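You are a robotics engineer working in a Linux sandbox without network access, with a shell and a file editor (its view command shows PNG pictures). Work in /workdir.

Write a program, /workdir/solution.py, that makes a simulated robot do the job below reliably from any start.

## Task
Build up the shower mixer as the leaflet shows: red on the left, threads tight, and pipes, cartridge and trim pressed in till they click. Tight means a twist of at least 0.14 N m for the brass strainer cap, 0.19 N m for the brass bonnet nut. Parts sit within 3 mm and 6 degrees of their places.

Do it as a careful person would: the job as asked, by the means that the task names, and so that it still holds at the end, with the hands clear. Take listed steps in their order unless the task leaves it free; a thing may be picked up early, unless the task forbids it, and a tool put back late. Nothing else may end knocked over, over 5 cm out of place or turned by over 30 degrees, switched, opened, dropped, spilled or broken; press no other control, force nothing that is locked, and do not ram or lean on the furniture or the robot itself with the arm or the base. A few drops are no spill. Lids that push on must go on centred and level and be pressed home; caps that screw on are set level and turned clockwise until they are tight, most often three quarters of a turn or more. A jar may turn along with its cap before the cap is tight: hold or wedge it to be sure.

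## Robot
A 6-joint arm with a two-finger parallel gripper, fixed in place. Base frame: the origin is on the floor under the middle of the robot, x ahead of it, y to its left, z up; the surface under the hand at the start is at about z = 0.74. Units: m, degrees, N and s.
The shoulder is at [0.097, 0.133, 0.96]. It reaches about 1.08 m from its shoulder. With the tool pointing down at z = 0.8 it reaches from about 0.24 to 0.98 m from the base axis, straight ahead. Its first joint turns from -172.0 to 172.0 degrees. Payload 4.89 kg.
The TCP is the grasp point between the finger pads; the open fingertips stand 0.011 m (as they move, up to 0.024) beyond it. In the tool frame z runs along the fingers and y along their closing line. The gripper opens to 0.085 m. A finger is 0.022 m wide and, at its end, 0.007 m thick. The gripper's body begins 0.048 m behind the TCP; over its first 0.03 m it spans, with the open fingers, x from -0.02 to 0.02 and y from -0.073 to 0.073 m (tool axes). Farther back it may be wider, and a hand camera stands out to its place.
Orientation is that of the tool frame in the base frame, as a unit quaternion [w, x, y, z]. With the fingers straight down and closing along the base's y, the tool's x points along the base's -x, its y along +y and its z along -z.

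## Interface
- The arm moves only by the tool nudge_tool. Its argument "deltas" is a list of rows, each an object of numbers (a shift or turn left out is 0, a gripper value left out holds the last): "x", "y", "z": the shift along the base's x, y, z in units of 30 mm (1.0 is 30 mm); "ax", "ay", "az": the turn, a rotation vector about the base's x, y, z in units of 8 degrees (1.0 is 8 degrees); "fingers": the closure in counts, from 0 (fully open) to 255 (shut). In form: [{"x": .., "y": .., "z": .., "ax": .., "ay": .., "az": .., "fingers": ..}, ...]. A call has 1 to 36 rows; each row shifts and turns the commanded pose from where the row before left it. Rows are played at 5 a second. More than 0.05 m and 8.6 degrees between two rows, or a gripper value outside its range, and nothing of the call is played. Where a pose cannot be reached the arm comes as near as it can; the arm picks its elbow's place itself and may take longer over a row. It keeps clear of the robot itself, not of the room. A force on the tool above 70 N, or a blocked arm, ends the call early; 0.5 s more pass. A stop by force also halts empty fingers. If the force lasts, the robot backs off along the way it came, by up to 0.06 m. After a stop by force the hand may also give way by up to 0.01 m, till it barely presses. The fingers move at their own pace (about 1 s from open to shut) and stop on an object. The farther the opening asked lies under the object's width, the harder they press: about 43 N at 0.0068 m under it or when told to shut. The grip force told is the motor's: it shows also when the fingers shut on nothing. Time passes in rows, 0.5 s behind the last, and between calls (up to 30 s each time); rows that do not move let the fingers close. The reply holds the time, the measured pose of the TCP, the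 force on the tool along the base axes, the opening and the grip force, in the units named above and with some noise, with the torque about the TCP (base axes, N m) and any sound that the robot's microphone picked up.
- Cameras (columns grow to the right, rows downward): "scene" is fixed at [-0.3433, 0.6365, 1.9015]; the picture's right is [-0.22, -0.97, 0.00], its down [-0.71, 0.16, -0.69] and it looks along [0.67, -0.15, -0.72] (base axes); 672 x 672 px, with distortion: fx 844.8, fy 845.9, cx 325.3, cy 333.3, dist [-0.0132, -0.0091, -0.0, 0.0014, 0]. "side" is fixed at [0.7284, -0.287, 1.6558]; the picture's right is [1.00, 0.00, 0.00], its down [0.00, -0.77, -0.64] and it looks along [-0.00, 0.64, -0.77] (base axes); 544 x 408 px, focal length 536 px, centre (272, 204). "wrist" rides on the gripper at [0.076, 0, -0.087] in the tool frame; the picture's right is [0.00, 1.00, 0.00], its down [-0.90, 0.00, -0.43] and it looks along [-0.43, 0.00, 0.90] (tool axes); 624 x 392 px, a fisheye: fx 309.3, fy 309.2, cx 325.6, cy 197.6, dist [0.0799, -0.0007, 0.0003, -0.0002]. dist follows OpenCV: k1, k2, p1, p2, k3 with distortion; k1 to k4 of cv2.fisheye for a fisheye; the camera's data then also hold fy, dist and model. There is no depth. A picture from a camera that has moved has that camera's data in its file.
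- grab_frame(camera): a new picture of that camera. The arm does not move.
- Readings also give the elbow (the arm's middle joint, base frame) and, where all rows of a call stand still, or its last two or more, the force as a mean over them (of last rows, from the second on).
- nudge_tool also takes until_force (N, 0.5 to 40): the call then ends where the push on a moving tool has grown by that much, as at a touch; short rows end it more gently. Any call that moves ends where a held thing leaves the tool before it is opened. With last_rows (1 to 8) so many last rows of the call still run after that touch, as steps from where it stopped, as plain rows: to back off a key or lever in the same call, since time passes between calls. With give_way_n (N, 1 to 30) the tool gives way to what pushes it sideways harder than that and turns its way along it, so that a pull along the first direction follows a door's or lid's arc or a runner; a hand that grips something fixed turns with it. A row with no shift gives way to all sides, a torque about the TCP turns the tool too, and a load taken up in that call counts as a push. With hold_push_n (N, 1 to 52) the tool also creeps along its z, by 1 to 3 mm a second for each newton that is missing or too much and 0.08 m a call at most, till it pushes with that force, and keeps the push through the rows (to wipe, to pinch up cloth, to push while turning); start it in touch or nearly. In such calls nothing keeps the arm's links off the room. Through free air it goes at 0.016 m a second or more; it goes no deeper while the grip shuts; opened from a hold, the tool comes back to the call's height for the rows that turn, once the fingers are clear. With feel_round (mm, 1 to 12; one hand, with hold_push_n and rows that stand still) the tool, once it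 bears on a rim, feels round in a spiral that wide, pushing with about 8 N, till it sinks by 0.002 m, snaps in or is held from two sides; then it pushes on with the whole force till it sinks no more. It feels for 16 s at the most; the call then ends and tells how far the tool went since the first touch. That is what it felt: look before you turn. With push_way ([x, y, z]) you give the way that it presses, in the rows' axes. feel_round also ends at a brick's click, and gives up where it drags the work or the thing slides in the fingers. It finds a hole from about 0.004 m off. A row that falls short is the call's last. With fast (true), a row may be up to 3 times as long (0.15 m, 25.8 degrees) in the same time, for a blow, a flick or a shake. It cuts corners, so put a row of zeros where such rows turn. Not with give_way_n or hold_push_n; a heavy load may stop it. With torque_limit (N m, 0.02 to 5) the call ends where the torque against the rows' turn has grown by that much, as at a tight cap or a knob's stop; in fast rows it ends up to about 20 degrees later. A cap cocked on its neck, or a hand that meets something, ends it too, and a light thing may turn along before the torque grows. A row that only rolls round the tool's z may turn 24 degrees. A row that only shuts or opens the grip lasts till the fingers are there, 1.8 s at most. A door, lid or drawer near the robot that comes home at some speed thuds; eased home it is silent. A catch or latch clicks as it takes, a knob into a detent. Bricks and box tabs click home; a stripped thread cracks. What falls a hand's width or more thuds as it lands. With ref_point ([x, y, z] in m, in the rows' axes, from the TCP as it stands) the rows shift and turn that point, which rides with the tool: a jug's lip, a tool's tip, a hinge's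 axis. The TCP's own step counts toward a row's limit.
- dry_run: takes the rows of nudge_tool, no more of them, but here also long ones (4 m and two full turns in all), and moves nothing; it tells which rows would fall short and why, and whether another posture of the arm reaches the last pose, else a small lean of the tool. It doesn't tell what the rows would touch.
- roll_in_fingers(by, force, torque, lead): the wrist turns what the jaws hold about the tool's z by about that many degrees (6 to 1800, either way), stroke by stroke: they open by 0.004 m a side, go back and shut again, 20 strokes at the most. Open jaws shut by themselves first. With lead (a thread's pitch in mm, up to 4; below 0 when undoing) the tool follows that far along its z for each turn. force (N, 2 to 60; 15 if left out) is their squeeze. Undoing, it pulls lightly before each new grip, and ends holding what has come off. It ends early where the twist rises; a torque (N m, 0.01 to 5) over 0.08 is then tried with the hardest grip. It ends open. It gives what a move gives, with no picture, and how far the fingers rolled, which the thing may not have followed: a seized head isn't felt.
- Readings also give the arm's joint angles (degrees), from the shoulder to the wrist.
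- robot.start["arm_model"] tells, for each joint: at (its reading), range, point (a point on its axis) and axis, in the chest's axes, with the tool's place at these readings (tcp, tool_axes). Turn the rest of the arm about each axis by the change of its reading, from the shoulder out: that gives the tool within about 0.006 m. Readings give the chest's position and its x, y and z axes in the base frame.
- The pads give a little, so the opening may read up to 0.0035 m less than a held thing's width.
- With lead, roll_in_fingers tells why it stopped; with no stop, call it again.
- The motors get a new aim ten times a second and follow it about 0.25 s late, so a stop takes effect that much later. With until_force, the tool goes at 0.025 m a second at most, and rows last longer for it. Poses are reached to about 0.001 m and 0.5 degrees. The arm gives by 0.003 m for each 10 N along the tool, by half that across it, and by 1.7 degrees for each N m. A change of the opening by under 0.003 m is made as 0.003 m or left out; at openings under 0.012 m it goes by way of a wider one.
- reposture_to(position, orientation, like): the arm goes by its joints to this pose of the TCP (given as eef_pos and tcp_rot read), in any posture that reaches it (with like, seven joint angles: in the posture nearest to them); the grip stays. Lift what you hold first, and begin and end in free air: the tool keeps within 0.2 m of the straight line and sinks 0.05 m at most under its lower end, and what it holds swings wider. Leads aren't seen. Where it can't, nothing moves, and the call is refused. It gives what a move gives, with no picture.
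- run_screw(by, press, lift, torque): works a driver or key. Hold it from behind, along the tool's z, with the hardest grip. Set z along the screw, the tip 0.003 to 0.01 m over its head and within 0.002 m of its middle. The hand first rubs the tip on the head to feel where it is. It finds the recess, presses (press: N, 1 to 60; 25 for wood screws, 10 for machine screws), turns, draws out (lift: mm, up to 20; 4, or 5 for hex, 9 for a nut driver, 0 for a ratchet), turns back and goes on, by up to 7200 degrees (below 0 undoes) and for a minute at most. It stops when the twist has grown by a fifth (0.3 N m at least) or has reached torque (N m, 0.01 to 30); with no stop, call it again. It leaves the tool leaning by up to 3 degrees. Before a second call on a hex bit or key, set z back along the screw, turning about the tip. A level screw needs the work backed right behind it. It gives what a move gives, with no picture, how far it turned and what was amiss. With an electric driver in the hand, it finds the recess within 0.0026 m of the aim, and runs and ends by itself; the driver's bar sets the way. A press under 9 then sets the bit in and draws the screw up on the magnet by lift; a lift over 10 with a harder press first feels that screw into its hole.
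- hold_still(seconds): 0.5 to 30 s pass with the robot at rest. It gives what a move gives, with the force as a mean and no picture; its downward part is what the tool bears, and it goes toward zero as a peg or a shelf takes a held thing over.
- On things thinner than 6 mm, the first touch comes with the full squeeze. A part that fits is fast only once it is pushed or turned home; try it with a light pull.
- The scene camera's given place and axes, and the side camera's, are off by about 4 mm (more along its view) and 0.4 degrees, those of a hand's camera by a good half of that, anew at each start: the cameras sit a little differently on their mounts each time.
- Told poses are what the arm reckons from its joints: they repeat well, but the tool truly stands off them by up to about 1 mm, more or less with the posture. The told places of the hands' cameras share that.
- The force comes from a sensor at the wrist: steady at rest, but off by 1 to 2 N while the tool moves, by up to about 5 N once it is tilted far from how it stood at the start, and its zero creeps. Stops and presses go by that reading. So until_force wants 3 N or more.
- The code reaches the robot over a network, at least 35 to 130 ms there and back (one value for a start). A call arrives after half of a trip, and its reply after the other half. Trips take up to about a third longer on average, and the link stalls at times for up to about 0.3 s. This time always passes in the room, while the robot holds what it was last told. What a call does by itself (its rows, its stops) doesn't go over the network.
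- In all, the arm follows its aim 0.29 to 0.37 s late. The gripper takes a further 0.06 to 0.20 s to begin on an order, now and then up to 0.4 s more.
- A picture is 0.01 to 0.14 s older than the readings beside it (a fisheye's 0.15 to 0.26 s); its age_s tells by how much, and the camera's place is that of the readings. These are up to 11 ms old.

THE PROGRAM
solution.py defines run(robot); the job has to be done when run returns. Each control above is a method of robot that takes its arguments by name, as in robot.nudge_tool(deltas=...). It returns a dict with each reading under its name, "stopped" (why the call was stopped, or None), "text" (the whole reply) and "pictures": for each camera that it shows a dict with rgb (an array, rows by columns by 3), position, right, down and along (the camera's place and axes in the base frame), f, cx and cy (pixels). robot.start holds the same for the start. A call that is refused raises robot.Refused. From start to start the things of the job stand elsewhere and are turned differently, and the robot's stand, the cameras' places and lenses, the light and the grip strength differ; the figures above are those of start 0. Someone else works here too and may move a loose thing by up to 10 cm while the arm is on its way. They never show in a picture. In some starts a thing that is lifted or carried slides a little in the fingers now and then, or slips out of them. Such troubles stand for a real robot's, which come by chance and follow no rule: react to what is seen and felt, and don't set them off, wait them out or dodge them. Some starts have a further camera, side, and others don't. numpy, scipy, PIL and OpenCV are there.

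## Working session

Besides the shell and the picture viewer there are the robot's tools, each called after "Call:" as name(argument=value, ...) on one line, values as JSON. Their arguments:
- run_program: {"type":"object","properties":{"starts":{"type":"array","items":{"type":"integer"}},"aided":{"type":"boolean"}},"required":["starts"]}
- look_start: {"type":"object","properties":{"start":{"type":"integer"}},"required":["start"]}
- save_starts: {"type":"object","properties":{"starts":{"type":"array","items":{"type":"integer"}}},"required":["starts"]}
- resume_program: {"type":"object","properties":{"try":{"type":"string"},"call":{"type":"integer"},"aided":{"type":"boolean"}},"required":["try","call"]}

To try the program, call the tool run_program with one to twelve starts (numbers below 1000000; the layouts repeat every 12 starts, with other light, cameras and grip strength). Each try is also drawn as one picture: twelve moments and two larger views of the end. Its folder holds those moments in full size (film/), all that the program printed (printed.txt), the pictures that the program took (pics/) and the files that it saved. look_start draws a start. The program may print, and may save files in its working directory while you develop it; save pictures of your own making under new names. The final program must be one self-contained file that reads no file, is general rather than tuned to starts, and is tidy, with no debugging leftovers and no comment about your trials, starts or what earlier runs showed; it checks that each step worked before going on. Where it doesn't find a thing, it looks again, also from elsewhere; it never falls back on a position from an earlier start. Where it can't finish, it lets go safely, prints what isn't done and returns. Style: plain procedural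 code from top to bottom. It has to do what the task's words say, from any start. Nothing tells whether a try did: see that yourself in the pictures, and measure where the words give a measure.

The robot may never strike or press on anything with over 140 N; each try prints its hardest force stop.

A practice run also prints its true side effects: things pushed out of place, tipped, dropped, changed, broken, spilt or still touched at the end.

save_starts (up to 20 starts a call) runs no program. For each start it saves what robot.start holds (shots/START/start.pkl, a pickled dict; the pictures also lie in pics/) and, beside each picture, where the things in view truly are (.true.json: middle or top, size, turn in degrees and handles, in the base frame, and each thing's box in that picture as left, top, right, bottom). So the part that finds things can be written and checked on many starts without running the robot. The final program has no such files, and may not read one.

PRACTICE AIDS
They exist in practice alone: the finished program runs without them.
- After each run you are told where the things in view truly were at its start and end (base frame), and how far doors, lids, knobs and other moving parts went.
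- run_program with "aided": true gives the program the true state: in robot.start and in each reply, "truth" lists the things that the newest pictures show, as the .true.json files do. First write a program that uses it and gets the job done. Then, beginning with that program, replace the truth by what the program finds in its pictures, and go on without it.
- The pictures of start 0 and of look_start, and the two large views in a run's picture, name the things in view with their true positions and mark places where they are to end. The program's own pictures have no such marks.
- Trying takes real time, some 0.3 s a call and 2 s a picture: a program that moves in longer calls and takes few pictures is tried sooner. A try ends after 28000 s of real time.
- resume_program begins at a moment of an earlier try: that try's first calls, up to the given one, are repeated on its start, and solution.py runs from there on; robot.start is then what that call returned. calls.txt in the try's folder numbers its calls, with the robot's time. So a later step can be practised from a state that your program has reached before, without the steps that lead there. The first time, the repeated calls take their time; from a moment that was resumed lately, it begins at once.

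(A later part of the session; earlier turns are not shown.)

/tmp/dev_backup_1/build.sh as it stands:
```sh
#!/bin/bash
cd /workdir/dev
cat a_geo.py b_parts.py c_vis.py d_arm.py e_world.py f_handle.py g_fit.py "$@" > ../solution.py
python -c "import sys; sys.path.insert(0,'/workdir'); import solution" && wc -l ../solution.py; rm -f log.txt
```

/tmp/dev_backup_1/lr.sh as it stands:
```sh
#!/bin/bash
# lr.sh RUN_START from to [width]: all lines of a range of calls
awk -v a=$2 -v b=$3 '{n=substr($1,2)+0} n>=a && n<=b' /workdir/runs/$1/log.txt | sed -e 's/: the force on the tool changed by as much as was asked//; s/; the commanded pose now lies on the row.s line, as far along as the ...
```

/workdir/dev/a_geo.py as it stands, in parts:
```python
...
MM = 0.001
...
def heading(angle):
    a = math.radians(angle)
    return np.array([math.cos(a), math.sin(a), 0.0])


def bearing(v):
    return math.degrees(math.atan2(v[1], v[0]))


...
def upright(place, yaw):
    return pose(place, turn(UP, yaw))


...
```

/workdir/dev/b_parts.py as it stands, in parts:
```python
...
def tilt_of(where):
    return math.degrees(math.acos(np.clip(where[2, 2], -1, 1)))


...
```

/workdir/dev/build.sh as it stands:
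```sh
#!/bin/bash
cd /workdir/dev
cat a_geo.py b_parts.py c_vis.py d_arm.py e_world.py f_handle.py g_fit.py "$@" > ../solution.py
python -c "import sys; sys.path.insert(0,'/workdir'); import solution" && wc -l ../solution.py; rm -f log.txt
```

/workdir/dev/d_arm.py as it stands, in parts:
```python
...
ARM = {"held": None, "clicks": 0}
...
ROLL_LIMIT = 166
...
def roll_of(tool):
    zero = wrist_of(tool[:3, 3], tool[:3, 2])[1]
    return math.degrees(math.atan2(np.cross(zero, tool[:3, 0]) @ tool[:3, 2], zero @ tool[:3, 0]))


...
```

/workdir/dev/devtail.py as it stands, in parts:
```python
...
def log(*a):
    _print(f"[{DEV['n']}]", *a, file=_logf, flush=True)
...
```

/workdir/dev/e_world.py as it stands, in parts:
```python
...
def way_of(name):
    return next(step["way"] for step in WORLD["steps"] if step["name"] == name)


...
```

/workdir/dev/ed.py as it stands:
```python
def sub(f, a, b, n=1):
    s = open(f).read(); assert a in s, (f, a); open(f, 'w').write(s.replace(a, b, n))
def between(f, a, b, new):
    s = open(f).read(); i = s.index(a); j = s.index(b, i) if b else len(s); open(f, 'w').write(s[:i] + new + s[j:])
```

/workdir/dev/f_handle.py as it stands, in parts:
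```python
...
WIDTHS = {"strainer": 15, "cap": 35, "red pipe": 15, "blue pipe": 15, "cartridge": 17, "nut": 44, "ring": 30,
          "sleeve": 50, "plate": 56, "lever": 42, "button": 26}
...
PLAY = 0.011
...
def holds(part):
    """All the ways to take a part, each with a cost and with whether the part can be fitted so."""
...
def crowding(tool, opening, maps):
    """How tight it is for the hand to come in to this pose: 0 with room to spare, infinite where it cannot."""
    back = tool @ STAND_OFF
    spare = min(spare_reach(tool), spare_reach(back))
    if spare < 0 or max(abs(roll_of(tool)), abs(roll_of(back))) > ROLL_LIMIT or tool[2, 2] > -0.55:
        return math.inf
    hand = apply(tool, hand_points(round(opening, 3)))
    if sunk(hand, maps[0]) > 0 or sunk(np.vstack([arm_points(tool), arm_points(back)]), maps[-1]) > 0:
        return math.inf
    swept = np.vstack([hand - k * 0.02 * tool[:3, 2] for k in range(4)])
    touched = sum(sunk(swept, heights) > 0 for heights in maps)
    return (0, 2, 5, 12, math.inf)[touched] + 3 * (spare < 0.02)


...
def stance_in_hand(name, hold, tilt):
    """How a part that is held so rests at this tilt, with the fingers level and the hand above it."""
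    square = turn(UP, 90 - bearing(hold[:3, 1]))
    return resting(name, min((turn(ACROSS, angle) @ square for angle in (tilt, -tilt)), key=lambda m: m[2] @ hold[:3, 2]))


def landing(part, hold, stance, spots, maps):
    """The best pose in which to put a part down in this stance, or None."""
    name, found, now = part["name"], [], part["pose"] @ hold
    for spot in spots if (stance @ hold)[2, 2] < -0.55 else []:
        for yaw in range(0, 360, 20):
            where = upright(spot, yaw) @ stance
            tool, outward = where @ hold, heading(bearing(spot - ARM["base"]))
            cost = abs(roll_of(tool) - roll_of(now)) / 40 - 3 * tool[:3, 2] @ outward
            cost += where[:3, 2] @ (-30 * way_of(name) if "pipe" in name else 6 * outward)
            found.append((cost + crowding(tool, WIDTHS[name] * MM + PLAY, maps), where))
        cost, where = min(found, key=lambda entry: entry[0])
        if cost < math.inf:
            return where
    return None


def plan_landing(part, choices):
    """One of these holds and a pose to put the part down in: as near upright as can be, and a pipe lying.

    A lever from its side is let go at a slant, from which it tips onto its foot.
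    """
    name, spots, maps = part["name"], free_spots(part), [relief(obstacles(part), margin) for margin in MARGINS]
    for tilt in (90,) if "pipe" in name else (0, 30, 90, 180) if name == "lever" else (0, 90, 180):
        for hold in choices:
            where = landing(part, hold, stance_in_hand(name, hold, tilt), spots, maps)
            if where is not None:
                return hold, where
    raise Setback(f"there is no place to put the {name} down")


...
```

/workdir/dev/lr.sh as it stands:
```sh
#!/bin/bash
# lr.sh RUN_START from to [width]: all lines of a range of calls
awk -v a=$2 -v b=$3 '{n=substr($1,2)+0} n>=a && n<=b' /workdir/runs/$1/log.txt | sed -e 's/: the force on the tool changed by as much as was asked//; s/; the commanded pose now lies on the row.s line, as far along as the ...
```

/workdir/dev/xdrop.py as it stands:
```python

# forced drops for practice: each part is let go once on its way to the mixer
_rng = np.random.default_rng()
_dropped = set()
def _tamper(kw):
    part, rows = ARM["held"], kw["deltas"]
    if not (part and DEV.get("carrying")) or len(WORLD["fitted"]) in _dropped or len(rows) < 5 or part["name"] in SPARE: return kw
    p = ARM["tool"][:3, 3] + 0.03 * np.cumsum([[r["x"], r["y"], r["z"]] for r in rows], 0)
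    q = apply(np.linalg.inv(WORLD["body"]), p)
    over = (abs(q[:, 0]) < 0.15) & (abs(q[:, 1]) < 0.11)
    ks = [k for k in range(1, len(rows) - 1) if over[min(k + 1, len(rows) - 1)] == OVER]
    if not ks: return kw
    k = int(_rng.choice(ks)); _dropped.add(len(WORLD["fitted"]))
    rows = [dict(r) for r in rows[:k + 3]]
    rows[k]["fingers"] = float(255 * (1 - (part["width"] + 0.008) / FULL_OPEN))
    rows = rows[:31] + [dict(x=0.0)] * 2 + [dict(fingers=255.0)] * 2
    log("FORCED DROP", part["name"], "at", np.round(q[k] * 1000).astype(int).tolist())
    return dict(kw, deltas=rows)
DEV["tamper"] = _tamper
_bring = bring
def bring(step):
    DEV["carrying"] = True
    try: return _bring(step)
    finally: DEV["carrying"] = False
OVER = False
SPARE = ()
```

```bash
cd /workdir/dev; python - <<'E'
from ed import *
between('f_handle.py','def landing(','def plan_landing','''def is_from_above(tool):
    return tool[2, 2] < -0.55


def landing(part, hold, stance, spots, maps):
    """The best pose in which to put a part down in this stance, or None. A lying part must be easy to stand up."""
    name, now, opening = part["name"], part["pose"] @ hold, WIDTHS[part["name"]] * MM + PLAY
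    onward = [] if "pipe" in name or not 45 < tilt_of(stance) < 135 else [
        other for _, other, _ in holds({"name": name, "pose": stance})
        if is_from_above(stance_in_hand(name, other, 30 * (name == "lever")) @ other)][:4]
    for spot in spots if is_from_above(stance @ hold) else []:
        found = []
        for yaw in range(0, 360, 20):
            where = upright(spot, yaw) @ stance
            tool, outward = where @ hold, heading(bearing(spot - ARM["base"]))
            cost = abs(roll_of(tool) - roll_of(now)) / 40 - 3 * tool[:3, 2] @ outward + crowding(tool, opening, maps)
            if "pipe" in name:
                cost -= 30 * where[:3, 2] @ way_of(name)
            elif onward and cost < math.inf:
                cost += 2 * min(crowding(where @ other, opening, maps) for other in onward)
            found.append((cost, where))
        cost, where = min(found, key=lambda entry: entry[0])
        if cost < math.inf:
            return where
    return None


''')
sub('f_handle.py','> ROLL_LIMIT or tool[2, 2] > -0.55:','> ROLL_LIMIT or not is_from_above(tool):')
E
(python t17.py 12 13 14 15 16 17 > /tmp/a.txt 2>&1 &  python t17.py 18 19 20 21 22 23 > /tmp/b.txt 2>&1; wait); cat /tmp/a.txt /tmp/b.txt | grep -o -E "^[0-9]+ [0-9]+|cartridge[^ ]*|FAIL.*" | tr '\n' ' ' | sed -E 's/ ([0-9]+ [0-9]+)/\n\1/g'
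```

```text
12 24 cartridge(t40,c5)->[-0.26,-0.18]t50 cartridge(t0,c3)
13 33 cartridge(t0,c1)->[-0.29,-0.14]t0 cartridge(t40,c6)->[-0.24,-0.14]t50 cartridge(t0,c5)
14 30 cartridge(t0,c0)->[-0.48,-0.14]t0 cartridge(t40,c6)->[-0.44,-0.14]t50 cartridge(t0,c6)
15 29 cartridge(t40,c5)->[-0.3,-0.06]t50 cartridge(t0,c4)
16 40 cartridge(t40,c6)->[-0.44,-0.14]t50 cartridge(t0,c6)
17 24 cartridge(t0,c0)->[-0.22,-0.07]t0 cartridge(t40,c5)->[-0.22,-0.12]t50 cartridge(t0,c4)
18 40 cartridge(t40,c6)->[-0.34,-0.08]t50
19 36 cartridge(t40,c6)->[-0.38,-0.22]t50 cartridge(t0,c3)
20 26 cartridge(t40,c6)->[-0.32,-0.14]t50 cartridge(t0,c4)
21 37 cartridge(t40,c6)->[-0.28,-0.1]t50
22 34 cartridge(t0,c0)->[-0.29,-0.19]t0 cartridge(t40,c5)->[-0.28,-0.2]t50 cartridge(t0,c4)
23 37 cartridge(t0,c0)->[-0.46,-0.1]t0 cartridge(t40,c5)->[-0.44,-0.1]t50 cartridge(t0,c6) 
```

```bash
cd /workdir/dev; sed -i 's/^_dropped = set()/_dropped = {k for k in range(13) if _rng.random() > 0.55}/' xdrop.py; ./build.sh devtail.py xdrop.py
```

```text
1498 ../solution.py
```

Call:
run_program(starts=[45,46,47,48,49,50], aided=true)

```text
start 45: the program ran to its end; ended at 2884 s after 1364 calls; force stops 0; side effects: none; picture: runs/020_start45/film.png
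truly, at the start (base frame, m): inlet strainer middle [0.615, 0.203, 0.76], turned 104.0 degrees; inlet strainer middle [0.998, 0.221, 0.76], turned 129.0 degrees; red limit ring middle [0.892, -0.011, 0.746], turned 172.0 degrees; chrome sleeve middle [0.674, 0.404, 0.77], turned -18.0 degrees; red supply pipe middle [0.554, 0.535, 0.748], turned -115.0 degrees; brass strainer cap middle [0.473, 0.229, 0.753], turned 128.0 degrees; blue supply pipe middle [0.797, 0.193, 0.748], turned -122.0 degrees; brass strainer cap middle [0.986, 0.088, 0.753], turned -3.0 degrees; valve cartridge middle [0.371, 0.368, 0.753], turned 173.0 degrees; brass bonnet nut middle [0.804, 0.01, 0.749], turned 55.0 degrees; chrome trim plate middle [0.54, 0.672, 0.762], turned 97.0 degrees; shower lever middle [0.839, 0.276, 0.755], turned -98.0 degrees; white lever button middle [0.704, 0.154, 0.748], turned -140.0 degrees
truly, at the end (base frame, m): inlet strainer middle [0.597, 0.336, 0.812], turned 122.0 degrees; inlet strainer middle [0.69, 0.244, 0.812], turned 127.0 degrees; red limit ring middle [0.892, -0.011, 0.746], turned 172.0 degrees; chrome sleeve middle [0.674, 0.404, 0.77], turned -18.0 degrees; red supply pipe middle [0.538, 0.396, 0.796], turned -135.0 degrees; brass strainer cap middle [0.597, 0.337, 0.825], turned -61.0 degrees; blue supply pipe middle [0.749, 0.185, 0.796], turned 46.0 degrees; brass strainer cap middle [0.69, 0.244, 0.825], turned 175.0 degrees; valve cartridge middle [0.47, 0.373, 0.793], turned 92.0 degrees; brass bonnet nut middle [0.804, 0.01, 0.749], turned 55.0 degrees; chrome trim plate middle [0.54, 0.672, 0.762], turned 97.0 degrees; shower lever middle [0.874, 0.329, 0.755], turned -112.0 degrees; white lever button middle [0.7, 0.092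, 0.748], turned -160.0 degrees

start 46: the program ran to its end; ended at 1723 s after 826 calls; force stops 0; side effects: none; picture: runs/020_start46/film.png
truly, at the start (base frame, m): inlet strainer middle [0.487, 0.729, 0.76], turned -93.0 degrees; inlet strainer middle [0.771, 0.418, 0.76], turned 102.0 degrees; red limit ring middle [0.796, 0.138, 0.746], turned -120.0 degrees; chrome sleeve middle [0.558, 0.599, 0.77], turned -51.0 degrees; red supply pipe middle [0.37, 0.666, 0.748], turned -124.0 degrees; brass strainer cap middle [0.232, 0.781, 0.753], turned 62.0 degrees; blue supply pipe middle [0.677, 0.414, 0.748], turned -140.0 degrees; brass strainer cap middle [0.667, 0.198, 0.753], turned -73.0 degrees; valve cartridge middle [0.221, 0.659, 0.753], turned -30.0 degrees; brass bonnet nut middle [0.325, 0.372, 0.749], turned -162.0 degrees; chrome trim plate middle [0.369, 0.918, 0.759], turned 70.0 degrees; shower lever middle [0.849, 0.294, 0.755], turned -127.0 degrees; white lever button middle [0.452, 0.411, 0.748], turned -163.0 degrees
truly, at the end (base frame, m): inlet strainer middle [0.456, 0.548, 0.812], turned -100.0 degrees; inlet strainer middle [0.548, 0.455, 0.812], turned -93.0 degrees; red limit ring middle [0.796, 0.138, 0.746], turned -120.0 degrees; chrome sleeve middle [0.558, 0.599, 0.77], turned -51.0 degrees; red supply pipe middle [0.527, 0.768, 0.748], turned -22.0 degrees; brass strainer cap middle [0.455, 0.549, 0.825], turned 177.0 degrees; blue supply pipe middle [0.651, 0.393, 0.748], turned -140.0 degrees; brass strainer cap middle [0.549, 0.455, 0.825], turned 146.0 degrees; valve cartridge middle [0.221, 0.659, 0.753], turned -30.0 degrees; brass bonnet nut middle [0.325, 0.372, 0.749], turned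 -162.0 degrees; chrome trim plate middle [0.369, 0.918, 0.759], turned 70.0 degrees; shower lever middle [0.849, 0.294, 0.755], turned -127.0 degrees; white lever button middle [0.452, 0.411, 0.748], turned -163.0 degrees; trim plate rest middle [0.391, 0.864, 0.746], turned -25.0 degrees; leaflet middle [0.746, 0.665, 0.873], turned -45.0 degrees

start 47: the program ran to its end; ended at 2849 s after 1444 calls; force stops 0; side effects: none; picture: runs/020_start47/film.png
truly, at the start (base frame, m): inlet strainer middle [0.363, 0.731, 0.76], turned -135.0 degrees; inlet strainer middle [0.786, 0.33, 0.76], turned 36.0 degrees; red limit ring middle [0.692, 0.159, 0.746], turned 154.0 degrees; chrome sleeve middle [0.599, 0.347, 0.77], turned -4.0 degrees; red supply pipe middle [0.432, 0.644, 0.748], turned -121.0 degrees; brass strainer cap middle [0.468, 0.406, 0.753], turned -48.0 degrees; blue supply pipe middle [0.873, 0.406, 0.748], turned -112.0 degrees; brass strainer cap middle [0.955, 0.491, 0.753], turned -50.0 degrees; valve cartridge middle [0.262, 0.812, 0.753], turned -16.0 degrees; brass bonnet nut middle [0.781, 0.194, 0.749], turned 43.0 degrees; chrome trim plate middle [0.41, 0.905, 0.759], turned -140.0 degrees; shower lever middle [0.788, 0.485, 0.755], turned 121.0 degrees; white lever button middle [0.697, 0.509, 0.748], turned 62.0 degrees
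truly, at the end (base frame, m): inlet strainer middle [0.526, 0.549, 0.812], turned 58.0 degrees; red limit ring middle [0.692, 0.159, 0.746], turned 154.0 degrees; chrome sleeve middle [0.599, 0.347, 0.77], turned -4.0 degrees; red supply pipe middle [0.467, 0.608, 0.796], turned -139.0 degrees; brass strainer cap middle [0.526, 0.549, 0.825], turned 124.0 degrees; blue supply pipe middle [0.678, 0.397, 0.796], turned -136.0 degrees; brass strainer cap middle [0.619, 0.455, 0.825], turned -129.0 degrees; valve cartridge middle [0.382, 0.62, 0.793], turned 104.0 degrees; brass bonnet nut middle [0.781, 0.194, 0.749], turned 43.0 degrees; chrome trim plate middle [0.41, 0.905, 0.759], turned -140.0 degrees; shower lever middle [0.788, 0.485, 0.755], turned 121.0 degrees; white lever button middle [0.697, 0.509, 0.748], turned 62.0 degrees

start 48: the program ran to its end; ended at 2770 s after 1402 calls; force stops 0; side effects: none; picture: runs/020_start48/film.png
truly, at the start (base frame, m): inlet strainer middle [0.629, 0.655, 0.76], turned -142.0 degrees; inlet strainer middle [0.872, 0.458, 0.76], turned 33.0 degrees; red limit ring middle [0.944, 0.335, 0.746], turned -66.0 degrees; chrome sleeve middle [1.013, 0.161, 0.77], turned -12.0 degrees; red supply pipe middle [0.505, 0.609, 0.748], turned -143.0 degrees; brass strainer cap middle [0.472, 0.525, 0.753], turned -36.0 degrees; blue supply pipe middle [0.674, 0.308, 0.748], turned -96.0 degrees; brass strainer cap middle [0.793, 0.22, 0.753], turned -72.0 degrees; valve cartridge middle [0.322, 0.585, 0.753], turned -24.0 degrees; brass bonnet nut middle [0.836, 0.405, 0.749], turned -102.0 degrees; chrome trim plate middle [0.478, 0.875, 0.758], turned 33.0 degrees; shower lever middle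 [1.045, 0.243, 0.755], turned 51.0 degrees; white lever button middle [0.917, 0.154, 0.748], turned -174.0 degrees
truly, at the end (base frame, m): inlet strainer middle [0.562, 0.514, 0.812], turned -109.0 degrees; inlet strainer middle [0.655, 0.42, 0.812], turned 26.0 degrees; red limit ring middle [0.944, 0.335, 0.746], turned -66.0 degrees; chrome sleeve middle [1.013, 0.161, 0.77], turned -12.0 degrees; red supply pipe middle [0.503, 0.572, 0.796], turned -145.0 degrees; brass strainer cap middle [0.561, 0.513, 0.825], turned 180.0 degrees; blue supply pipe middle [0.714, 0.361, 0.796], turned -135.0 degrees; brass strainer cap middle [0.655, 0.42, 0.825], turned 94.0 degrees; valve cartridge middle [0.355, 0.521, 0.793], turned -119.0 degrees; brass bonnet nut middle [0.836, 0.405, 0.749], turned -102.0 degrees; chrome trim plate middle [0.478, 0.875, 0.758], turned 33.0 degrees; shower lever middle [1.045, 0.243, 0.755], turned 51.0 degrees; white lever button middle [0.917, 0.154, 0.748], turned -174.0 degrees

start 49: the program ran to its end; ended at 802 s after 364 calls; force stops 4, the hardest at 93 N; side effects: wj cartridge is still touched; picture: runs/020_start49/film.png
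truly, at the start (base frame, m): inlet strainer middle [0.511, 0.608, 0.76], turned 45.0 degrees; inlet strainer middle [0.476, 0.376, 0.76], turned 93.0 degrees; red limit ring middle [0.808, 0.48, 0.746], turned 100.0 degrees; chrome sleeve middle [0.828, 0.172, 0.77], turned 147.0 degrees; red supply pipe middle [0.379, 0.691, 0.748], turned -115.0 degrees; brass strainer cap middle [0.636, 0.515, 0.753], turned 119.0 degrees; blue supply pipe middle [0.794, 0.35, 0.748], turned -171.0 degrees; brass strainer cap middle [0.404, 0.462, 0.753], turned 153.0 degrees; valve cartridge middle [0.311, 0.632, 0.753], turned -100.0 degrees; brass bonnet nut middle [0.614, 0.266, 0.749], turned 139.0 degrees; chrome trim plate middle [0.402, 0.778, 0.763], turned 53.0 degrees; shower lever middle [0.872, 0.398, 0.755], turned -115.0 degrees; white lever button middle [0.683, 0.485, 0.748], turned -59.0 degrees
truly, at the end (base frame, m): inlet strainer middle [0.49, 0.514, 0.812], turned 40.0 degrees; inlet strainer middle [0.584, 0.421, 0.812], turned 91.0 degrees; red limit ring middle [0.808, 0.48, 0.746], turned 100.0 degrees; chrome sleeve middle [0.828, 0.172, 0.77], turned 147.0 degrees; red supply pipe middle [0.432, 0.572, 0.796], turned 46.0 degrees; brass strainer cap middle [0.584, 0.42, 0.825], turned -85.0 degrees; blue supply pipe middle [0.643, 0.361, 0.796], turned -135.0 degrees; brass strainer cap middle [0.491, 0.514, 0.825], turned -39.0 degrees; valve cartridge middle [0.294, 0.509, 0.845], turned 174.0 degrees; brass bonnet nut middle [0.614, 0.266, 0.749], turned 139.0 degrees; chrome trim plate middle [0.112, 0.662, 0.75], turned 60.0 degrees; shower lever middle [0.872, 0.398, 0.755], turned -115.0 degrees; white lever button middle [0.683,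 0.485, 0.748], turned -59.0 degrees; trim plate rest middle [0.407, 0.822, 0.746], turned -25.0 degrees

start 50: the program ran to its end; ended at 3495 s after 1731 calls; force stops 0; side effects: none; picture: runs/020_start50/film.png
truly, at the start (base frame, m): inlet strainer middle [0.308, 0.689, 0.76], turned 116.0 degrees; inlet strainer middle [0.687, 0.506, 0.76], turned -26.0 degrees; red limit ring middle [0.727, 0.378, 0.746], turned -46.0 degrees; chrome sleeve middle [0.854, 0.163, 0.77], turned 170.0 degrees; red supply pipe middle [0.346, 0.599, 0.748], turned -130.0 degrees; brass strainer cap middle [0.5, 0.642, 0.753], turned 40.0 degrees; blue supply pipe middle [0.606, 0.335, 0.748], turned -151.0 degrees; brass strainer cap middle [0.819, 0.416, 0.753], turned -38.0 degrees; valve cartridge middle [0.202, 0.797, 0.753], turned -28.0 degrees; brass bonnet nut middle [0.414, 0.444, 0.749], turned -67.0 degrees; chrome trim plate middle [0.39, 0.932, 0.758], turned 123.0 degrees; shower lever middle [0.708, 0.264, 0.755], turned -66.0 degrees; white lever button middle [0.876, 0.403, 0.748], turned 32.0 degrees
truly, at the end (base frame, m): inlet strainer middle [0.62, 0.456, 0.812], turned 130.0 degrees; inlet strainer middle [0.526, 0.549, 0.812], turned -17.0 degrees; red limit ring middle [0.573, 0.502, 0.856], turned -31.0 degrees; chrome sleeve middle [0.573, 0.502, 0.845], turned -174.0 degrees; red supply pipe middle [0.467, 0.608, 0.796], turned -135.0 degrees; brass strainer cap middle [0.526, 0.549, 0.825], turned 138.0 degrees; blue supply pipe middle [0.678, 0.397, 0.796], turned -136.0 degrees; brass strainer cap middle [0.619, 0.455, 0.825], turned 127.0 degrees; valve cartridge middle [0.574, 0.503, 0.845], turned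 -47.0 degrees; brass bonnet nut middle [0.573, 0.502, 0.841], turned 92.0 degrees; chrome trim plate middle [0.573, 0.502, 0.858], turned -45.0 degrees; shower lever middle [0.81, 0.28, 0.756], turned 72.0 degrees; white lever button middle [0.876, 0.403, 0.748], turned 32.0 degrees
```

```bash
cd /workdir/dev; cat > lp.sh <<'E'
#!/bin/bash
# lp.sh RUN_START [width] : drops, setbacks and recovery only
grep -E "FORCED|PRINT|SURVEY|EXAM|PUT|Trace|Error|File|done," /workdir/runs/$1/log.txt | cut -c1-${2:-170} | awk '{k=$0; sub(/^\[[0-9]+\] /,"",k); if (c[k]++<2) print}'
E
chmod +x lp.sh; for s in 45 46 49; do echo == $s; ./lp.sh 020_start$s | head -50; done
```

```text
== 45
[32] SURVEY missing [] found [] []
[59] PUT [220, -140, 0] tilt 0
[92] FORCED DROP cap at [-76, -156, 55]
[93] PRINT Fitting the cap: the cap slipped out of the fingers.
[119] SURVEY missing [] found [('cap', [-78, -165, 15], 90)] []
[127] EXAM cap [-77, -164, 13] tilt 0 q 0.71 true-own [-0.2, 0.2, 0.0] tilt 0
[183] PUT [400, -140, 0] tilt 0
[241] FORCED DROP red pipe at [-209, 46, 109]
[242] PRINT Fitting the red pipe: the red pipe slipped out of the fingers.
[268] SURVEY missing [] found [('red pipe', [-210, 62, 7], 90)] []
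[276] EXAM red pipe [-210, 62, 8] tilt 90 q 0.72 true-own [-0.1, -0.1, -0.5] tilt 90
[316] PUT [180, -100, 0] tilt 0
[367] PUT [-280, -100, 0] tilt 0
[381] EXAM cartridge [-280, -100, 53] tilt 0 q 0.58 true-own [-2.7, -1.7, -0.0] tilt 0 dyaw -109.0
[392] FORCED DROP cartridge at [-178, -64, 138]
[393] PRINT Fitting the cartridge: the cartridge slipped out of the fingers.
[419] SURVEY missing ['cartridge'] found [('lever', [166, 204, 15], 0)] [('valve cartridge', [-181, -64, 53], 0)]
[443] SURVEY missing ['cartridge'] found [('lever', [166, 204, 15], 0)] [('valve cartridge', [-181, -64, 53], 0)]
[475] EXAM lever [165, 203, 15] tilt 0 q 0.52 true-own [0.2, -0.6, -0.0] tilt 0 dyaw 0.3
[475] PRINT Fitting the cartridge: the cartridge is nowhere to be seen.
[501] SURVEY missing ['cartridge'] found [] [('valve cartridge', [-181, -64, 53], 0)]
[525] SURVEY missing ['cartridge'] found [] [('valve cartridge', [-181, -64, 53], 0)]
[549] PRINT Fitting the cartridge: the cartridge is nowhere to be seen.
[1363] PRINT Not done: cartridge, nut, ring, sleeve, plate, lever, button
[1364] done, real s 2504 sim 2883.9
== 46
[32] SURVEY missing [] found [] []
[65] FORCED DROP strainer at [179, 80, 113]
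[66] PRINT Fitting the strainer: the strainer slipped out of the fingers.
[92] SURVEY missing [] found [('blue pipe', [182, 29, 7], 90), ('strainer', [99, 152, 8], 90)] []
[100] EXAM blue pipe [183, 28, 8] tilt 90 q 0.58 true-own [0.6, -0.6, -0.5] tilt 90
[108] EXAM strainer [100, 152, 8] tilt 90 q 0.76 true-own [-0.4, -0.3, -0.5] tilt 90
[117] PUT [340, 2, 8] tilt 90
[118] PRINT Fitting the strainer: the strainer slipped out of the fingers.
[144] SURVEY missing [] found [('strainer', [160, 121, 8], 90)] []
[152] EXAM strainer [161, 120, 8] tilt 90 q 0.70 true-own [0.5, 0.0, -0.5] tilt 90
[162] PUT [320, 0, 0] tilt 0
[176] EXAM strainer [319, 0, 20] tilt 0 q 0.68 true-own [0.0, -0.4, 0.0] tilt 0
[206] FORCED DROP cap at [-188, 3, 118]
[207] PRINT Fitting the cap: the cap slipped out of the fingers.
[233] SURVEY missing [] found [('cap', [-182, 6, 13], 0), ('red pipe', [-170, 205, 8], 90)] []
[241] EXAM cap [-181, 6, 13] tilt 0 q 0.78 true-own [1.0, -0.3, -0.0] tilt 0
[249] EXAM red pipe [-170, 205, 8] tilt 90 q 0.82 true-own [-0.1, -1.1, -0.5] tilt 90
[305] FORCED DROP cap at [229, -60, 82]
[306] PRINT Fitting the cap: the cap slipped out of the fingers.
[332] SURVEY missing [] found [('cap', [233, -62, 15], 90)] []
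[340] EXAM cap [234, -61, 13] tilt 0 q 0.76 true-own [0.4, -0.3, 0.0] tilt 0
[383] PRINT Fitting the red pipe: the hand cannot get at the red pipe.
[409] SURVEY missing [] found [('red pipe', [-170, 205, 8], 90)] []
[417] EXAM red pipe [-170, 205, 8] tilt 90 q 0.79 true-own [1.1, -0.1, -0.4] tilt 90
[417] PRINT Fitting the red pipe: the hand cannot get at the red pipe.
[443] SURVEY missing [] found [('red pipe', [-170, 205, 8], 90)] []
[451] EXAM red pipe [-170, 205, 8] tilt 90 q 0.76 true-own [1.2, -0.2, -0.5] tilt 90
[485] EXAM red pipe [-170, 206, 8] tilt 90 q 0.69 true-own [1.0, -0.5, -0.5] tilt 90
[511] SURVEY missing [] found [('red pipe', [-170, 206, 8], 90)] []
[519] EXAM red pipe [-170, 206, 8] tilt 90 q 0.76 true-own [1.0, -0.2, -0.5] tilt 90
[545] SURVEY missing [] found [('red pipe', [-170, 206, 8], 90)] []
[553] EXAM red pipe [-170, 205, 8] tilt 90 q 0.79 true-own [1.0, -0.1, -0.5] tilt 90
[587] EXAM red pipe [-170, 206, 8] tilt 90 q 0.73 true-own [0.9, -0.2, -0.5] tilt 90
[621] EXAM red pipe [-170, 206, 8] tilt 90 q 0.77 true-own [1.0, -0.2, -0.5] tilt 90
[655] EXAM red pipe [-170, 206, 8] tilt 90 q 0.63 true-own [1.0, -0.4, -0.5] tilt 90
[689] EXAM red pipe [-170, 206, 8] tilt 90 q 0.80 true-own [0.9, -0.2, -0.5] tilt 90
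[723] EXAM red pipe [-170, 205, 8] tilt 90 q 0.78 true-own [1.1, -0.0, -0.5] tilt 90
[757] EXAM red pipe [-170, 205, 8] tilt 90 q 0.80 true-own [1.1, -0.0, -0.4] tilt 90
[791] EXAM red pipe [-170, 205, 8] tilt 90 q 0.78 true-own [1.1, -0.3, -0.5] tilt 90
[825] EXAM red pipe [-170, 205, 8] tilt 90 q 0.78 true-own [1.0, 0.0, -0.5] tilt 90
[825] PRINT Not done: red pipe, blue pipe, cartridge, nut, ring, sleeve, plate, lever, button
[826] done, real s 1499 sim 1723.2
== 49
[32] SURVEY missing [] found [] []
[175] PUT [-440, -160, 0] tilt 0
[225] FORCED DROP blue pipe at [198, 14, 121]
[226] PRINT Fitting the blue pipe: the blue pipe slipped out of the fingers.
[252] SURVEY missing [] found [('blue pipe', [192, 21, 7], 90)] []
[260] EXAM blue pipe [192, 21, 8] tilt 90 q 0.62 true-own [-0.0, 0.6, -0.5] tilt 90
[302] PUT [-288, -142, 13] tilt 90
[316] EXAM cartridge [-240, -120, 13] tilt 90 q 0.66 true-own [-0.5, 1.9, 0.4] tilt 90
[325] PUT [-240, -140, 0] tilt 0
[339] EXAM cartridge [-240, -140, 53] tilt 0 q 0.56 true-own [-1.2, 1.3, 0.0] tilt 0 dyaw -69.7
[348] FORCED DROP cartridge at [-195, -113, 116]
[350] PRINT Fitting the cartridge: the hand did not get to its place.
[350] PUT [-200, -140, 0] tilt 0
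[351] PRINT Fitting the cartridge: the hand did not get to its place.
[351] PUT [-200, -140, 0] tilt 0
[352] PRINT Fitting the cartridge: the arm was stopped on its way.
[355] PRINT Fitting the cartridge: the arm was stopped on its way.
[363] PRINT Not done: cartridge, nut, ring, sleeve, plate, lever, button
[364] done, real s 752 sim 802.4
```

```bash
cd /workdir/dev; ./lr.sh 020_start49 346 364 330;  for s in 47 48 50; do echo == $s; ./lp.sh 020_start$s 150 | head -60; done
```

```text
[346]  n13 until_force=7 t 769.3 [-239.8,-139.0,84.1] F [-1.1,-0.9,0.0] Mz 0.01 op 28.0 0.1 q7 -98.6
[347]  n2 t 771.0 [-239.7,-139.1,84.1] F [-0.9,-1.0,0.2] Mz 0.02 op 16.8 65.7 q7 -98.6
[348]  n4 until_force=15 t 772.6 [-239.9,-139.0,92.4] F [-0.2,-1.4,-0.3] Mz -0.03 op 16.8 65.9 q7 -98.6
[348] FORCED DROP cartridge at [-195,-113,116]
[349]  n13 t 776.7 [-179.8,-105.1,122.8] F [-0.9,-1.3,1.8] Mz 0.0 op 10.5 65.6 q7 -39.5
[350]    pic 350
[350] grip cartridge q 0.10 seen [0.0,0.9,-0.0] [6.0,-4.1,-0.4] taken [-0.0,0.0,0.0] true-own [-4.4,10.7,37.8] tilt 14 dyaw 15.7
[350] PRINT Fitting the cartridge: the hand did not get to its place.
[350] PUT [-200,-140,0] tilt 0
[351]  n7 t 779.2 [-198.0,-132.9,114.5] F [2.2,3.6,40.7] Mz -0.09 op 10.0 66.1 q7 -48.5
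[351] PRINT Fitting the cartridge: the hand did not get to its place.
[351] PUT [-200,-140,0] tilt 0
[352]  n6 t 781.0 [-200.7,-135.4,109.7] F [4.6,8.7,68.2] Mz -0.01 op 9.5 65.3 q7 -49.2 stopped in row 6: the force on the tool passed its limit at 74 N (the readings are from after the stop); the commanded pose is now the measured one
[352] PRINT Fitting the cartridge: the arm was stopped on its way.
[352] PUT [-200,-140,0] tilt 0
[353]  n5 t 782.9 [-199.5,-136.9,109.8] F [0.9,-1.3,31.2] Mz 0.01 op 9.5 66.0 q7 -48.6
[353] PRINT Fitting the cartridge: the hand did not get to its place.
[353] PUT [-200,-140,0] tilt 0
[354]  n5 t 784.7 [-199.6,-136.7,109.8] F [4.7,0.8,60.0] Mz 0.04 op 9.5 65.7 q7 -48.8
[354] PRINT Fitting the cartridge: the hand did not get to its place.
[354] PUT [-200,-140,0] tilt 0
[355]  n5 t 786.2 [-200.6,-136.3,109.5] F [-0.5,-2.5,4.7] Mz 0.02 op 9.5 66.1 q7 -48.8 stopped in row 4: the force on the tool passed its limit at 86 N (the readings are from after the stop); the commanded pose is now the measured one
[355] PRINT Fitting the cartridge: the arm was stopped on its way.
[355] PUT [-200,-140,0] tilt 0
[356]  n5 t 788.0 [-199.9,-136.7,109.8] F [-1.2,-0.7,33.6] Mz 0.0 op 9.5 65.7 q7 -48.9
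[356] PRINT Fitting the cartridge: the hand did not get to its place.
[356] PUT [-200,-140,0] tilt 0
[357]  n5 t 789.9 [-199.9,-136.7,109.6] F [0.6,-0.7,64.0] Mz -0.03 op 9.5 66.1 q7 -48.9
[357] PRINT Fitting the cartridge: the hand did not get to its place.
[357] PUT [-200,-140,0] tilt 0
[358]  n5 t 791.4 [-200.2,-137.4,109.7] F [1.1,-2.3,5.4] Mz 0.04 op 9.5 65.5 q7 -49.0 stopped in row 4: the force on the tool passed its limit at 71 N (the readings are from after the stop); the commanded pose is now the measured one
[358] PRINT Fitting the cartridge: the arm was stopped on its way.
[358] PUT [-200,-140,0] tilt 0
[359]  n5 t 793.2 [-199.7,-137.2,109.7] F [2.1,-2.5,33.7] Mz 0.02 op 9.5 65.6 q7 -49.2
[359] PRINT Fitting the cartridge: the hand did not get to its place.
[359] PUT [-200,-140,0] tilt 0
[360]  n5 t 795.1 [-200.5,-137.6,109.5] F [1.8,-3.6,64.9] Mz 0.05 op 9.5 65.7 q7 -48.7
[360] PRINT Fitting the cartridge: the hand did not get to its place.
[360] PUT [-200,-140,0] tilt 0
[361]  n5 t 796.5 [-200.9,-137.1,109.6] F [0.7,-2.6,5.8] Mz -0.01 op 9.5 65.8 q7 -48.7 stopped in row 4: the force on the tool passed its limit at 93 N (the readings are from after the stop); the commanded pose is now the measured one
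[361] PRINT Fitting the cartridge: the arm was stopped on its way.
[361] PUT [-200,-140,0] tilt 0
[362]  n5 t 798.4 [-199.8,-137.8,109.3] F [2.3,-4.5,34.4] Mz -0.08 op 9.5 65.8 q7 -49.2
[362] PRINT Fitting the cartridge: the hand did not get to its place.
[362] PUT [-200,-140,0] tilt 0
[363]  n5 t 800.2 [-199.8,-137.8,109.3] F [3.1,-6.1,63.5] Mz -0.02 op 9.5 65.8 q7 -49.2
[363] PRINT Fitting the cartridge: the hand did not get to its place.
[363] PRINT Not done: cartridge,nut,ring,sleeve,plate,lever,button
[364]  n7 t 802.4 [-200.0,-141.9,161.9] F [0.4,-1.3,-1.1] Mz -0.01 op 9.5 65.0 q7 -48.9
[364] done,real s 752 sim 802.4
== 47
[32] SURVEY missing [] found [] []
[39] FORCED DROP strainer at [-275, 11, 95]
[40] PRINT Fitting the strainer: the strainer slipped out of the fingers.
[66] SURVEY missing [] found [('strainer', [-269, -9, 8], 90)] []
[74] EXAM strainer [-269, -8, 8] tilt 90 q 0.76 true-own [-0.4, -0.1, -0.5] tilt 90
[103] PUT [-285, -144, 8] tilt 90
[118] PUT [-280, 0, 0] tilt 0
[119] PRINT Fitting the strainer: the strainer slipped out of the fingers.
[145] SURVEY missing [] found [('strainer', [-263, 26, 7], 90)] []
[153] EXAM strainer [-263, 27, 8] tilt 90 q 0.74 true-own [0.1, 0.4, -0.5] tilt 90
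[159] PUT [-280, 0, 0] tilt 0
[173] EXAM strainer [-281, 0, 20] tilt 0 q 0.74 true-own [1.0, -0.2, 0.0] tilt 0
[250] PUT [280, 40, 0] tilt 0
[265] FORCED DROP cap at [160, 18, 130]
[266] PRINT Fitting the cap: the cap slipped out of the fingers.
[292] SURVEY missing [] found [('cap', [157, 17, 13], 0)] []
[300] EXAM cap [157, 18, 13] tilt 0 q 0.65 true-own [-0.2, 0.7, 0.0] tilt 0
[431] PUT [-458, -98, 13] tilt 90
[446] EXAM cartridge [-420, -60, 13] tilt 90 q 0.60 true-own [-0.7, 1.7, 0.4] tilt 90
[454] PUT [-440, -100, 0] tilt 0
[468] EXAM cartridge [-441, -100, 53] tilt 0 q 0.55 true-own [-0.3, 0.8, 0.0] tilt 0 dyaw -21.3
[481] PRINT Fitting the cartridge: the cartridge slipped out of the fingers.
[507] SURVEY missing ['cartridge'] found [] [('valve cartridge', [-218, -51, 53], 0)]
[531] SURVEY missing ['cartridge'] found [] [('valve cartridge', [-218, -51, 53], 0)]
[555] PRINT Fitting the cartridge: the cartridge is nowhere to be seen.
[629] PRINT Fitting the cartridge: the cartridge is nowhere to be seen.
[1443] PRINT Not done: cartridge, nut, ring, sleeve, plate, lever, button
[1444] done, real s 2565 sim 2848.7
== 48
[32] SURVEY missing [] found [] []
[43] FORCED DROP strainer at [-119, 147, 94]
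[44] PRINT Fitting the strainer: the strainer slipped out of the fingers.
[70] SURVEY missing [] found [('strainer', [-84, 146, 8], 90)] []
[78] EXAM strainer [-84, 145, 8] tilt 90 q 0.73 true-own [0.2, -0.4, -0.5] tilt 90
[86] PUT [-360, 0, 0] tilt 0
[100] EXAM strainer [-360, 0, 20] tilt 0 q 0.65 true-own [-0.0, -0.3, 0.0] tilt 0
[129] PUT [240, -120, 0] tilt 0
[263] FORCED DROP red pipe at [-186, 0, 75]
[264] PRINT Fitting the red pipe: the red pipe slipped out of the fingers.
[290] SURVEY missing [] found [('red pipe', [-179, -1, 8], 90)] []
[298] EXAM red pipe [-180, 0, 8] tilt 90 q 0.72 true-own [0.4, -0.6, -0.5] tilt 90
[337] FORCED DROP blue pipe at [196, 0, 98]
[338] PRINT Fitting the blue pipe: the blue pipe slipped out of the fingers.
[364] SURVEY missing [] found [('blue pipe', [191, 8, 8], 90)] []
[372] EXAM blue pipe [191, 8, 8] tilt 90 q 0.60 true-own [-0.1, -0.8, -0.5] tilt 90
[413] PUT [-260, -160, 0] tilt 0
[427] EXAM cartridge [-259, -160, 53] tilt 0 q 0.48 true-own [-0.0, -0.7, 0.0] tilt 0 dyaw -12.6
[438] FORCED DROP cartridge at [-217, -135, 113]
[439] PRINT Fitting the cartridge: the cartridge slipped out of the fingers.
[465] SURVEY missing ['cartridge'] found [] [('valve cartridge', [-218, -141, 53], 0)]
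[489] SURVEY missing ['cartridge'] found [] [('valve cartridge', [-218, -141, 53], 0)]
[513] PRINT Fitting the cartridge: the cartridge is nowhere to be seen.
[587] PRINT Fitting the cartridge: the cartridge is nowhere to be seen.
[1401] PRINT Not done: cartridge, nut, ring, sleeve, plate, lever, button
[1402] done, real s 2459 sim 2770.0
== 50
[32] SURVEY missing [] found [] []
[61] FORCED DROP strainer at [-283, -50, 79]
[62] PRINT Fitting the strainer: the strainer slipped out of the fingers.
[88] SURVEY missing [] found [('strainer', [-231, 25, 7], 90)] []
[96] EXAM strainer [-230, 24, 8] tilt 90 q 0.75 true-own [-0.9, -0.6, -0.5] tilt 90
[102] PUT [-280, 58, 8] tilt 90
[117] EXAM strainer [-260, 60, 8] tilt 90 q 0.72 true-own [-1.4, 0.3, 0.5] tilt 90
[125] PUT [-280, 40, 0] tilt 0
[140] EXAM strainer [-280, 40, 20] tilt 0 q 0.68 true-own [-0.1, 0.5, -0.0] tilt 0
[168] FORCED DROP cap at [-151, 48, 108]
[169] PRINT Fitting the cap: the cap slipped out of the fingers.
[195] SURVEY missing [] found [('cap', [-148, 52, 13], 0)] []
[203] EXAM cap [-148, 51, 13] tilt 0 q 0.67 true-own [-1.0, -0.6, -0.0] tilt 0
[262] FORCED DROP cap at [228, 108, 55]
[263] PRINT Fitting the cap: the cap slipped out of the fingers.
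[289] SURVEY missing [] found [('cap', [239, 106, 15], 90)] []
[297] EXAM cap [241, 107, 13] tilt 0 q 0.73 true-own [-1.2, -0.1, 0.0] tilt 0
[385] PUT [340, -120, 0] tilt 0
[437] PUT [-478, -138, 13] tilt 90
[451] EXAM cartridge [-440, -100, 13] tilt 90 q 0.59 true-own [-0.6, 2.8, 0.4] tilt 90
[462] PUT [-440, -140, 0] tilt 0
[476] EXAM cartridge [-439, -139, 53] tilt 0 q 0.53 true-own [-0.8, 2.0, 0.0] tilt 0 dyaw -57.4
[532] FORCED DROP nut at [-71, -154, 66]
[533] PRINT Fitting the nut: the nut slipped out of the fingers.
[559] SURVEY missing [] found [('nut', [-71, -154, 9], 0)] []
[567] EXAM nut [-71, -154, 9] tilt 0 q 0.73 true-own [-1.1, -0.4, 0.0] tilt 0
[676] FORCED DROP sleeve at [175, -16, 174]
[677] PRINT Fitting the sleeve: the sleeve slipped out of the fingers.
[703] SURVEY missing [] found [('sleeve', [-460, 214, 25], 90)] []
[711] EXAM sleeve [-451, 182, 30] tilt 0 q 0.13 true-own [-655.6, 133.4, -240.2] tilt 90
[711] PRINT Fitting the sleeve: the sleeve is not where it seemed to be.
[737] SURVEY missing [] found [('sleeve', [180, 228, 25], 90)] []
[745] EXAM sleeve [180, 249, 25] tilt 90 q 0.27 true-own [-275.1, -82.7, -74.6] tilt 90
[745] PRINT Fitting the sleeve: the sleeve is not where it seemed to be.
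[771] SURVEY missing [] found [('sleeve', [-438, 224, 25], 90)] []
[779] EXAM sleeve [-459, 220, 25] tilt 90 q 0.12 true-own [-673.2, 124.1, -257.6] tilt 90
[805] SURVEY missing [] found [('sleeve', [-476, 148, 25], 90)] []
[813] EXAM sleeve [-458, 168, 30] tilt 0 q 0.08 true-own [-687.0, 106.6, -157.6] tilt 90
[839] SURVEY missing [] found [('sleeve', [111, 238, 25], 90)] []
[847] EXAM sleeve [114, 238, 25] tilt 90 q 0.16 true-own [-291.5, -39.3, -71.1] tilt 90
[873] SURVEY missing [] found [('sleeve', [35, 244, 25], 90)] []
[881] EXAM sleeve [13, 257, 25] tilt 90 q 0.21 true-own [-359.9, 9.1, -75.5] tilt 90
[907] SURVEY missing [] found [('sleeve', [230, -42, 25], 90)] []
[915] EXAM sleeve [222, -44, 25] tilt 90 q 0.65 true-own [-0.6, -0.1, 0.0] tilt 90
[924] PUT [168, -209, 25] tilt 90
[938] EXAM sleeve [164, -181, 25] tilt 90 q 0.56 true-own [-0.9, 0.3, 0.0] tilt 90
[940] PRINT Fitting the sleeve: the sleeve is no longer where it was.
[966] SURVEY missing [] found [('sleeve', [164, -181, 25], 90)] []
[974] EXAM sleeve [164, -181, 25] tilt 90 q 0.63 true-own [-0.9, 0.2, -0.0] tilt 90
[976] PRINT Fitting the sleeve: the sleeve is no longer where it was.
[1002] SURVEY missing [] found [('sleeve', [164, -181, 25], 90)] []
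[1010] EXAM sleeve [164, -181, 25] tilt 90 q 0.58 true-own [-0.9, 0.1, 0.0] tilt 90
[1046] EXAM sleeve [164, -181, 25] tilt 90 q 0.57 true-own [-1.0, 0.2, 0.0] tilt 90
[1056] PUT [180, -200, 0] tilt 0
[1070] EXAM sleeve [180, -199, 30] tilt 0 q 0.60 true-own [-1.1, -0.3, 0.0] tilt 180
[1120] PUT [-400, -80, 0] tilt 0
[1132] FORCED DROP plate at [-320, -64, 107]
[1133] PRINT Fitting the plate: the plate slipped out of the fingers.
[1159] SURVEY missing [] found [('plate', [-326, -65, 10], 1)] []
[1167] EXAM plate [-326, -64, 10] tilt 0 q 0.76 true-own [-1.3, -0.5, -0.0] tilt 0 dyaw -0.2
```

```bash
cd /workdir/dev; ./lp.sh 020_start50 150 | tail -n +61 | head -24; ./lr.sh 020_start46 115 118 300;  ./lr.sh 020_start47 100 119 200 | grep -E "PICK|PUT|refine|EXAM|^\[11[6-9]"; ./lr.sh 020_start47 478 481 300
```

```text
[1230] FORCED DROP lever at [244, -39, 124]
[1231] PRINT Fitting the lever: the lever slipped out of the fingers.
[1257] SURVEY missing [] found [('lever', [253, 40, 15], 180)] []
[1265] EXAM lever [253, 39, 15] tilt 180 q 0.77 true-own [-0.7, -0.2, 0.0] tilt 180
[1271] PUT [326, -26, 21] tilt 90
[1287] EXAM lever [339, -17, 21] tilt 90 q 0.57 true-own [-0.8, 0.9, -0.6] tilt 90
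[1293] PRINT Fitting the lever: the fingers met something on their way to the lever.
[1319] SURVEY missing [] found [('lever', [339, -17, 21], 90)] []
[1327] EXAM lever [339, -17, 21] tilt 90 q 0.58 true-own [-1.4, -0.2, -0.6] tilt 90
[1330] PRINT Fitting the lever: the lever is no longer where it was.
[1356] SURVEY missing [] found [('lever', [339, -17, 21], 90)] []
[1364] EXAM lever [339, -17, 21] tilt 90 q 0.57 true-own [-1.4, -0.2, -0.6] tilt 90
[1370] PRINT Fitting the lever: the fingers met something on their way to the lever.
[1404] EXAM lever [339, -17, 21] tilt 90 q 0.56 true-own [-1.2, -0.2, -0.6] tilt 90
[1406] PRINT Fitting the lever: the lever is no longer where it was.
[1440] EXAM lever [339, -17, 21] tilt 90 q 0.57 true-own [-1.2, -0.1, -0.6] tilt 90
[1476] EXAM lever [339, -17, 21] tilt 90 q 0.58 true-own [-1.3, -0.2, -0.6] tilt 90
[1512] EXAM lever [339, -17, 21] tilt 90 q 0.56 true-own [-1.2, -0.3, -0.6] tilt 90
[1548] EXAM lever [339, -17, 21] tilt 90 q 0.57 true-own [-1.2, -0.2, -0.6] tilt 90
[1584] EXAM lever [339, -17, 21] tilt 90 q 0.52 true-own [-1.3, -0.3, -0.6] tilt 90
[1620] EXAM lever [339, -17, 21] tilt 90 q 0.58 true-own [-1.3, -0.3, -0.6] tilt 90
[1656] EXAM lever [339, -17, 21] tilt 90 q 0.56 true-own [-1.2, -0.2, -0.6] tilt 90
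[1692] EXAM lever [339, -17, 21] tilt 90 q 0.52 true-own [-1.3, -0.3, -0.6] tilt 90
[1728] EXAM lever [339, -17, 21] tilt 90 q 0.58 true-own [-1.2, -0.2, -0.6] tilt 90
[115]  n3 t 243.6 [86.2,143.8,26.6] F [-0.4,0.4,0.0] Mz 0.0 op 26.3 0.2 q7 46.8
[116]  n2 t 245.5 [86.2,143.8,26.6] F [-0.2,0.1,0.0] Mz 0.0 op 15.1 76.1 q7 46.8
[117]  n4 until_force=15 t 247.0 [86.0,143.8,33.9] F [0.3,0.3,-0.7] Mz -0.01 op 15.1 75.8 q7 46.8
[117] PUT [340,2,8] tilt 90
[118]  n19 t 248.9 [162.7,93.3,54.1] F [0.4,1.1,0.2] Mz 0.0 op 0.0 40.6 q7 48.5 stopped in row 7: the held thing left the tool; the commanded pose is now the measured one
[118] PRINT Fitting the strainer: the strainer slipped out of the fingers.
[103] PUT [-285,-144,8] tilt 90
[109] PICK strainer [-269,-8,8] tilt 40 roll -44
[111] refine strainer q 0.89 moved 1.0mm 0.2deg true-own [0.6,0.0,-1.5] tilt 90
[116]  n3 t 245.5 [-248.2,-25.4,27.3] F [2.2,-1.5,2.1] Mz 0.05 op 25.8 0.1 q7 -43.8
[117]  n2 t 247.1 [-248.2,-25.4,27.2] F [2.3,-1.4,1.9] Mz 0.05 op 15.0 59.1 q7 -43.8
[118]  n4 until_force=15 t 248.6 [-248.4,-25.3,35.5] F [2.1,-1.5,1.3] Mz 0.03 op 15.0 59.6 q7 -43.8
[118] PUT [-280,0,0] tilt 0
[119]  n24 t 252.5 [-278.6,-19.2,69.6] F [0.6,0.6,2.3] Mz 0.1 op 0.0 48.0 q7 -121.0 stopped in row 17: the held thing left the tool; the commanded pose is now the measured one
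[119] PRINT Fitting the strainer: the strainer slipped out of the fingers.
[478]  n3 t 991.5 [-440.5,-99.9,84.4] F [0.1,0.0,-0.1] Mz -0.02 op 27.5 0.1 q7 -99.0
[479]  n2 t 993.2 [-440.5,-99.9,84.4] F [-0.1,0.1,-0.0] Mz -0.03 op 16.7 59.9 q7 -99.1
[480]  n4 until_force=15 t 994.6 [-440.3,-100.0,92.1] F [0.1,-0.1,-0.9] Mz -0.04 op 16.7 60.2 q7 -99.1
[481]  n36 t 1002.2 [-202.5,-46.7,174.5] F [0.1,-0.1,0.1] Mz -0.03 op 0.0 37.3 q7 28.2 stopped in row 36: the held thing left the tool; the commanded pose is now the measured one
[481] PRINT Fitting the cartridge: the cartridge slipped out of the fingers.
```

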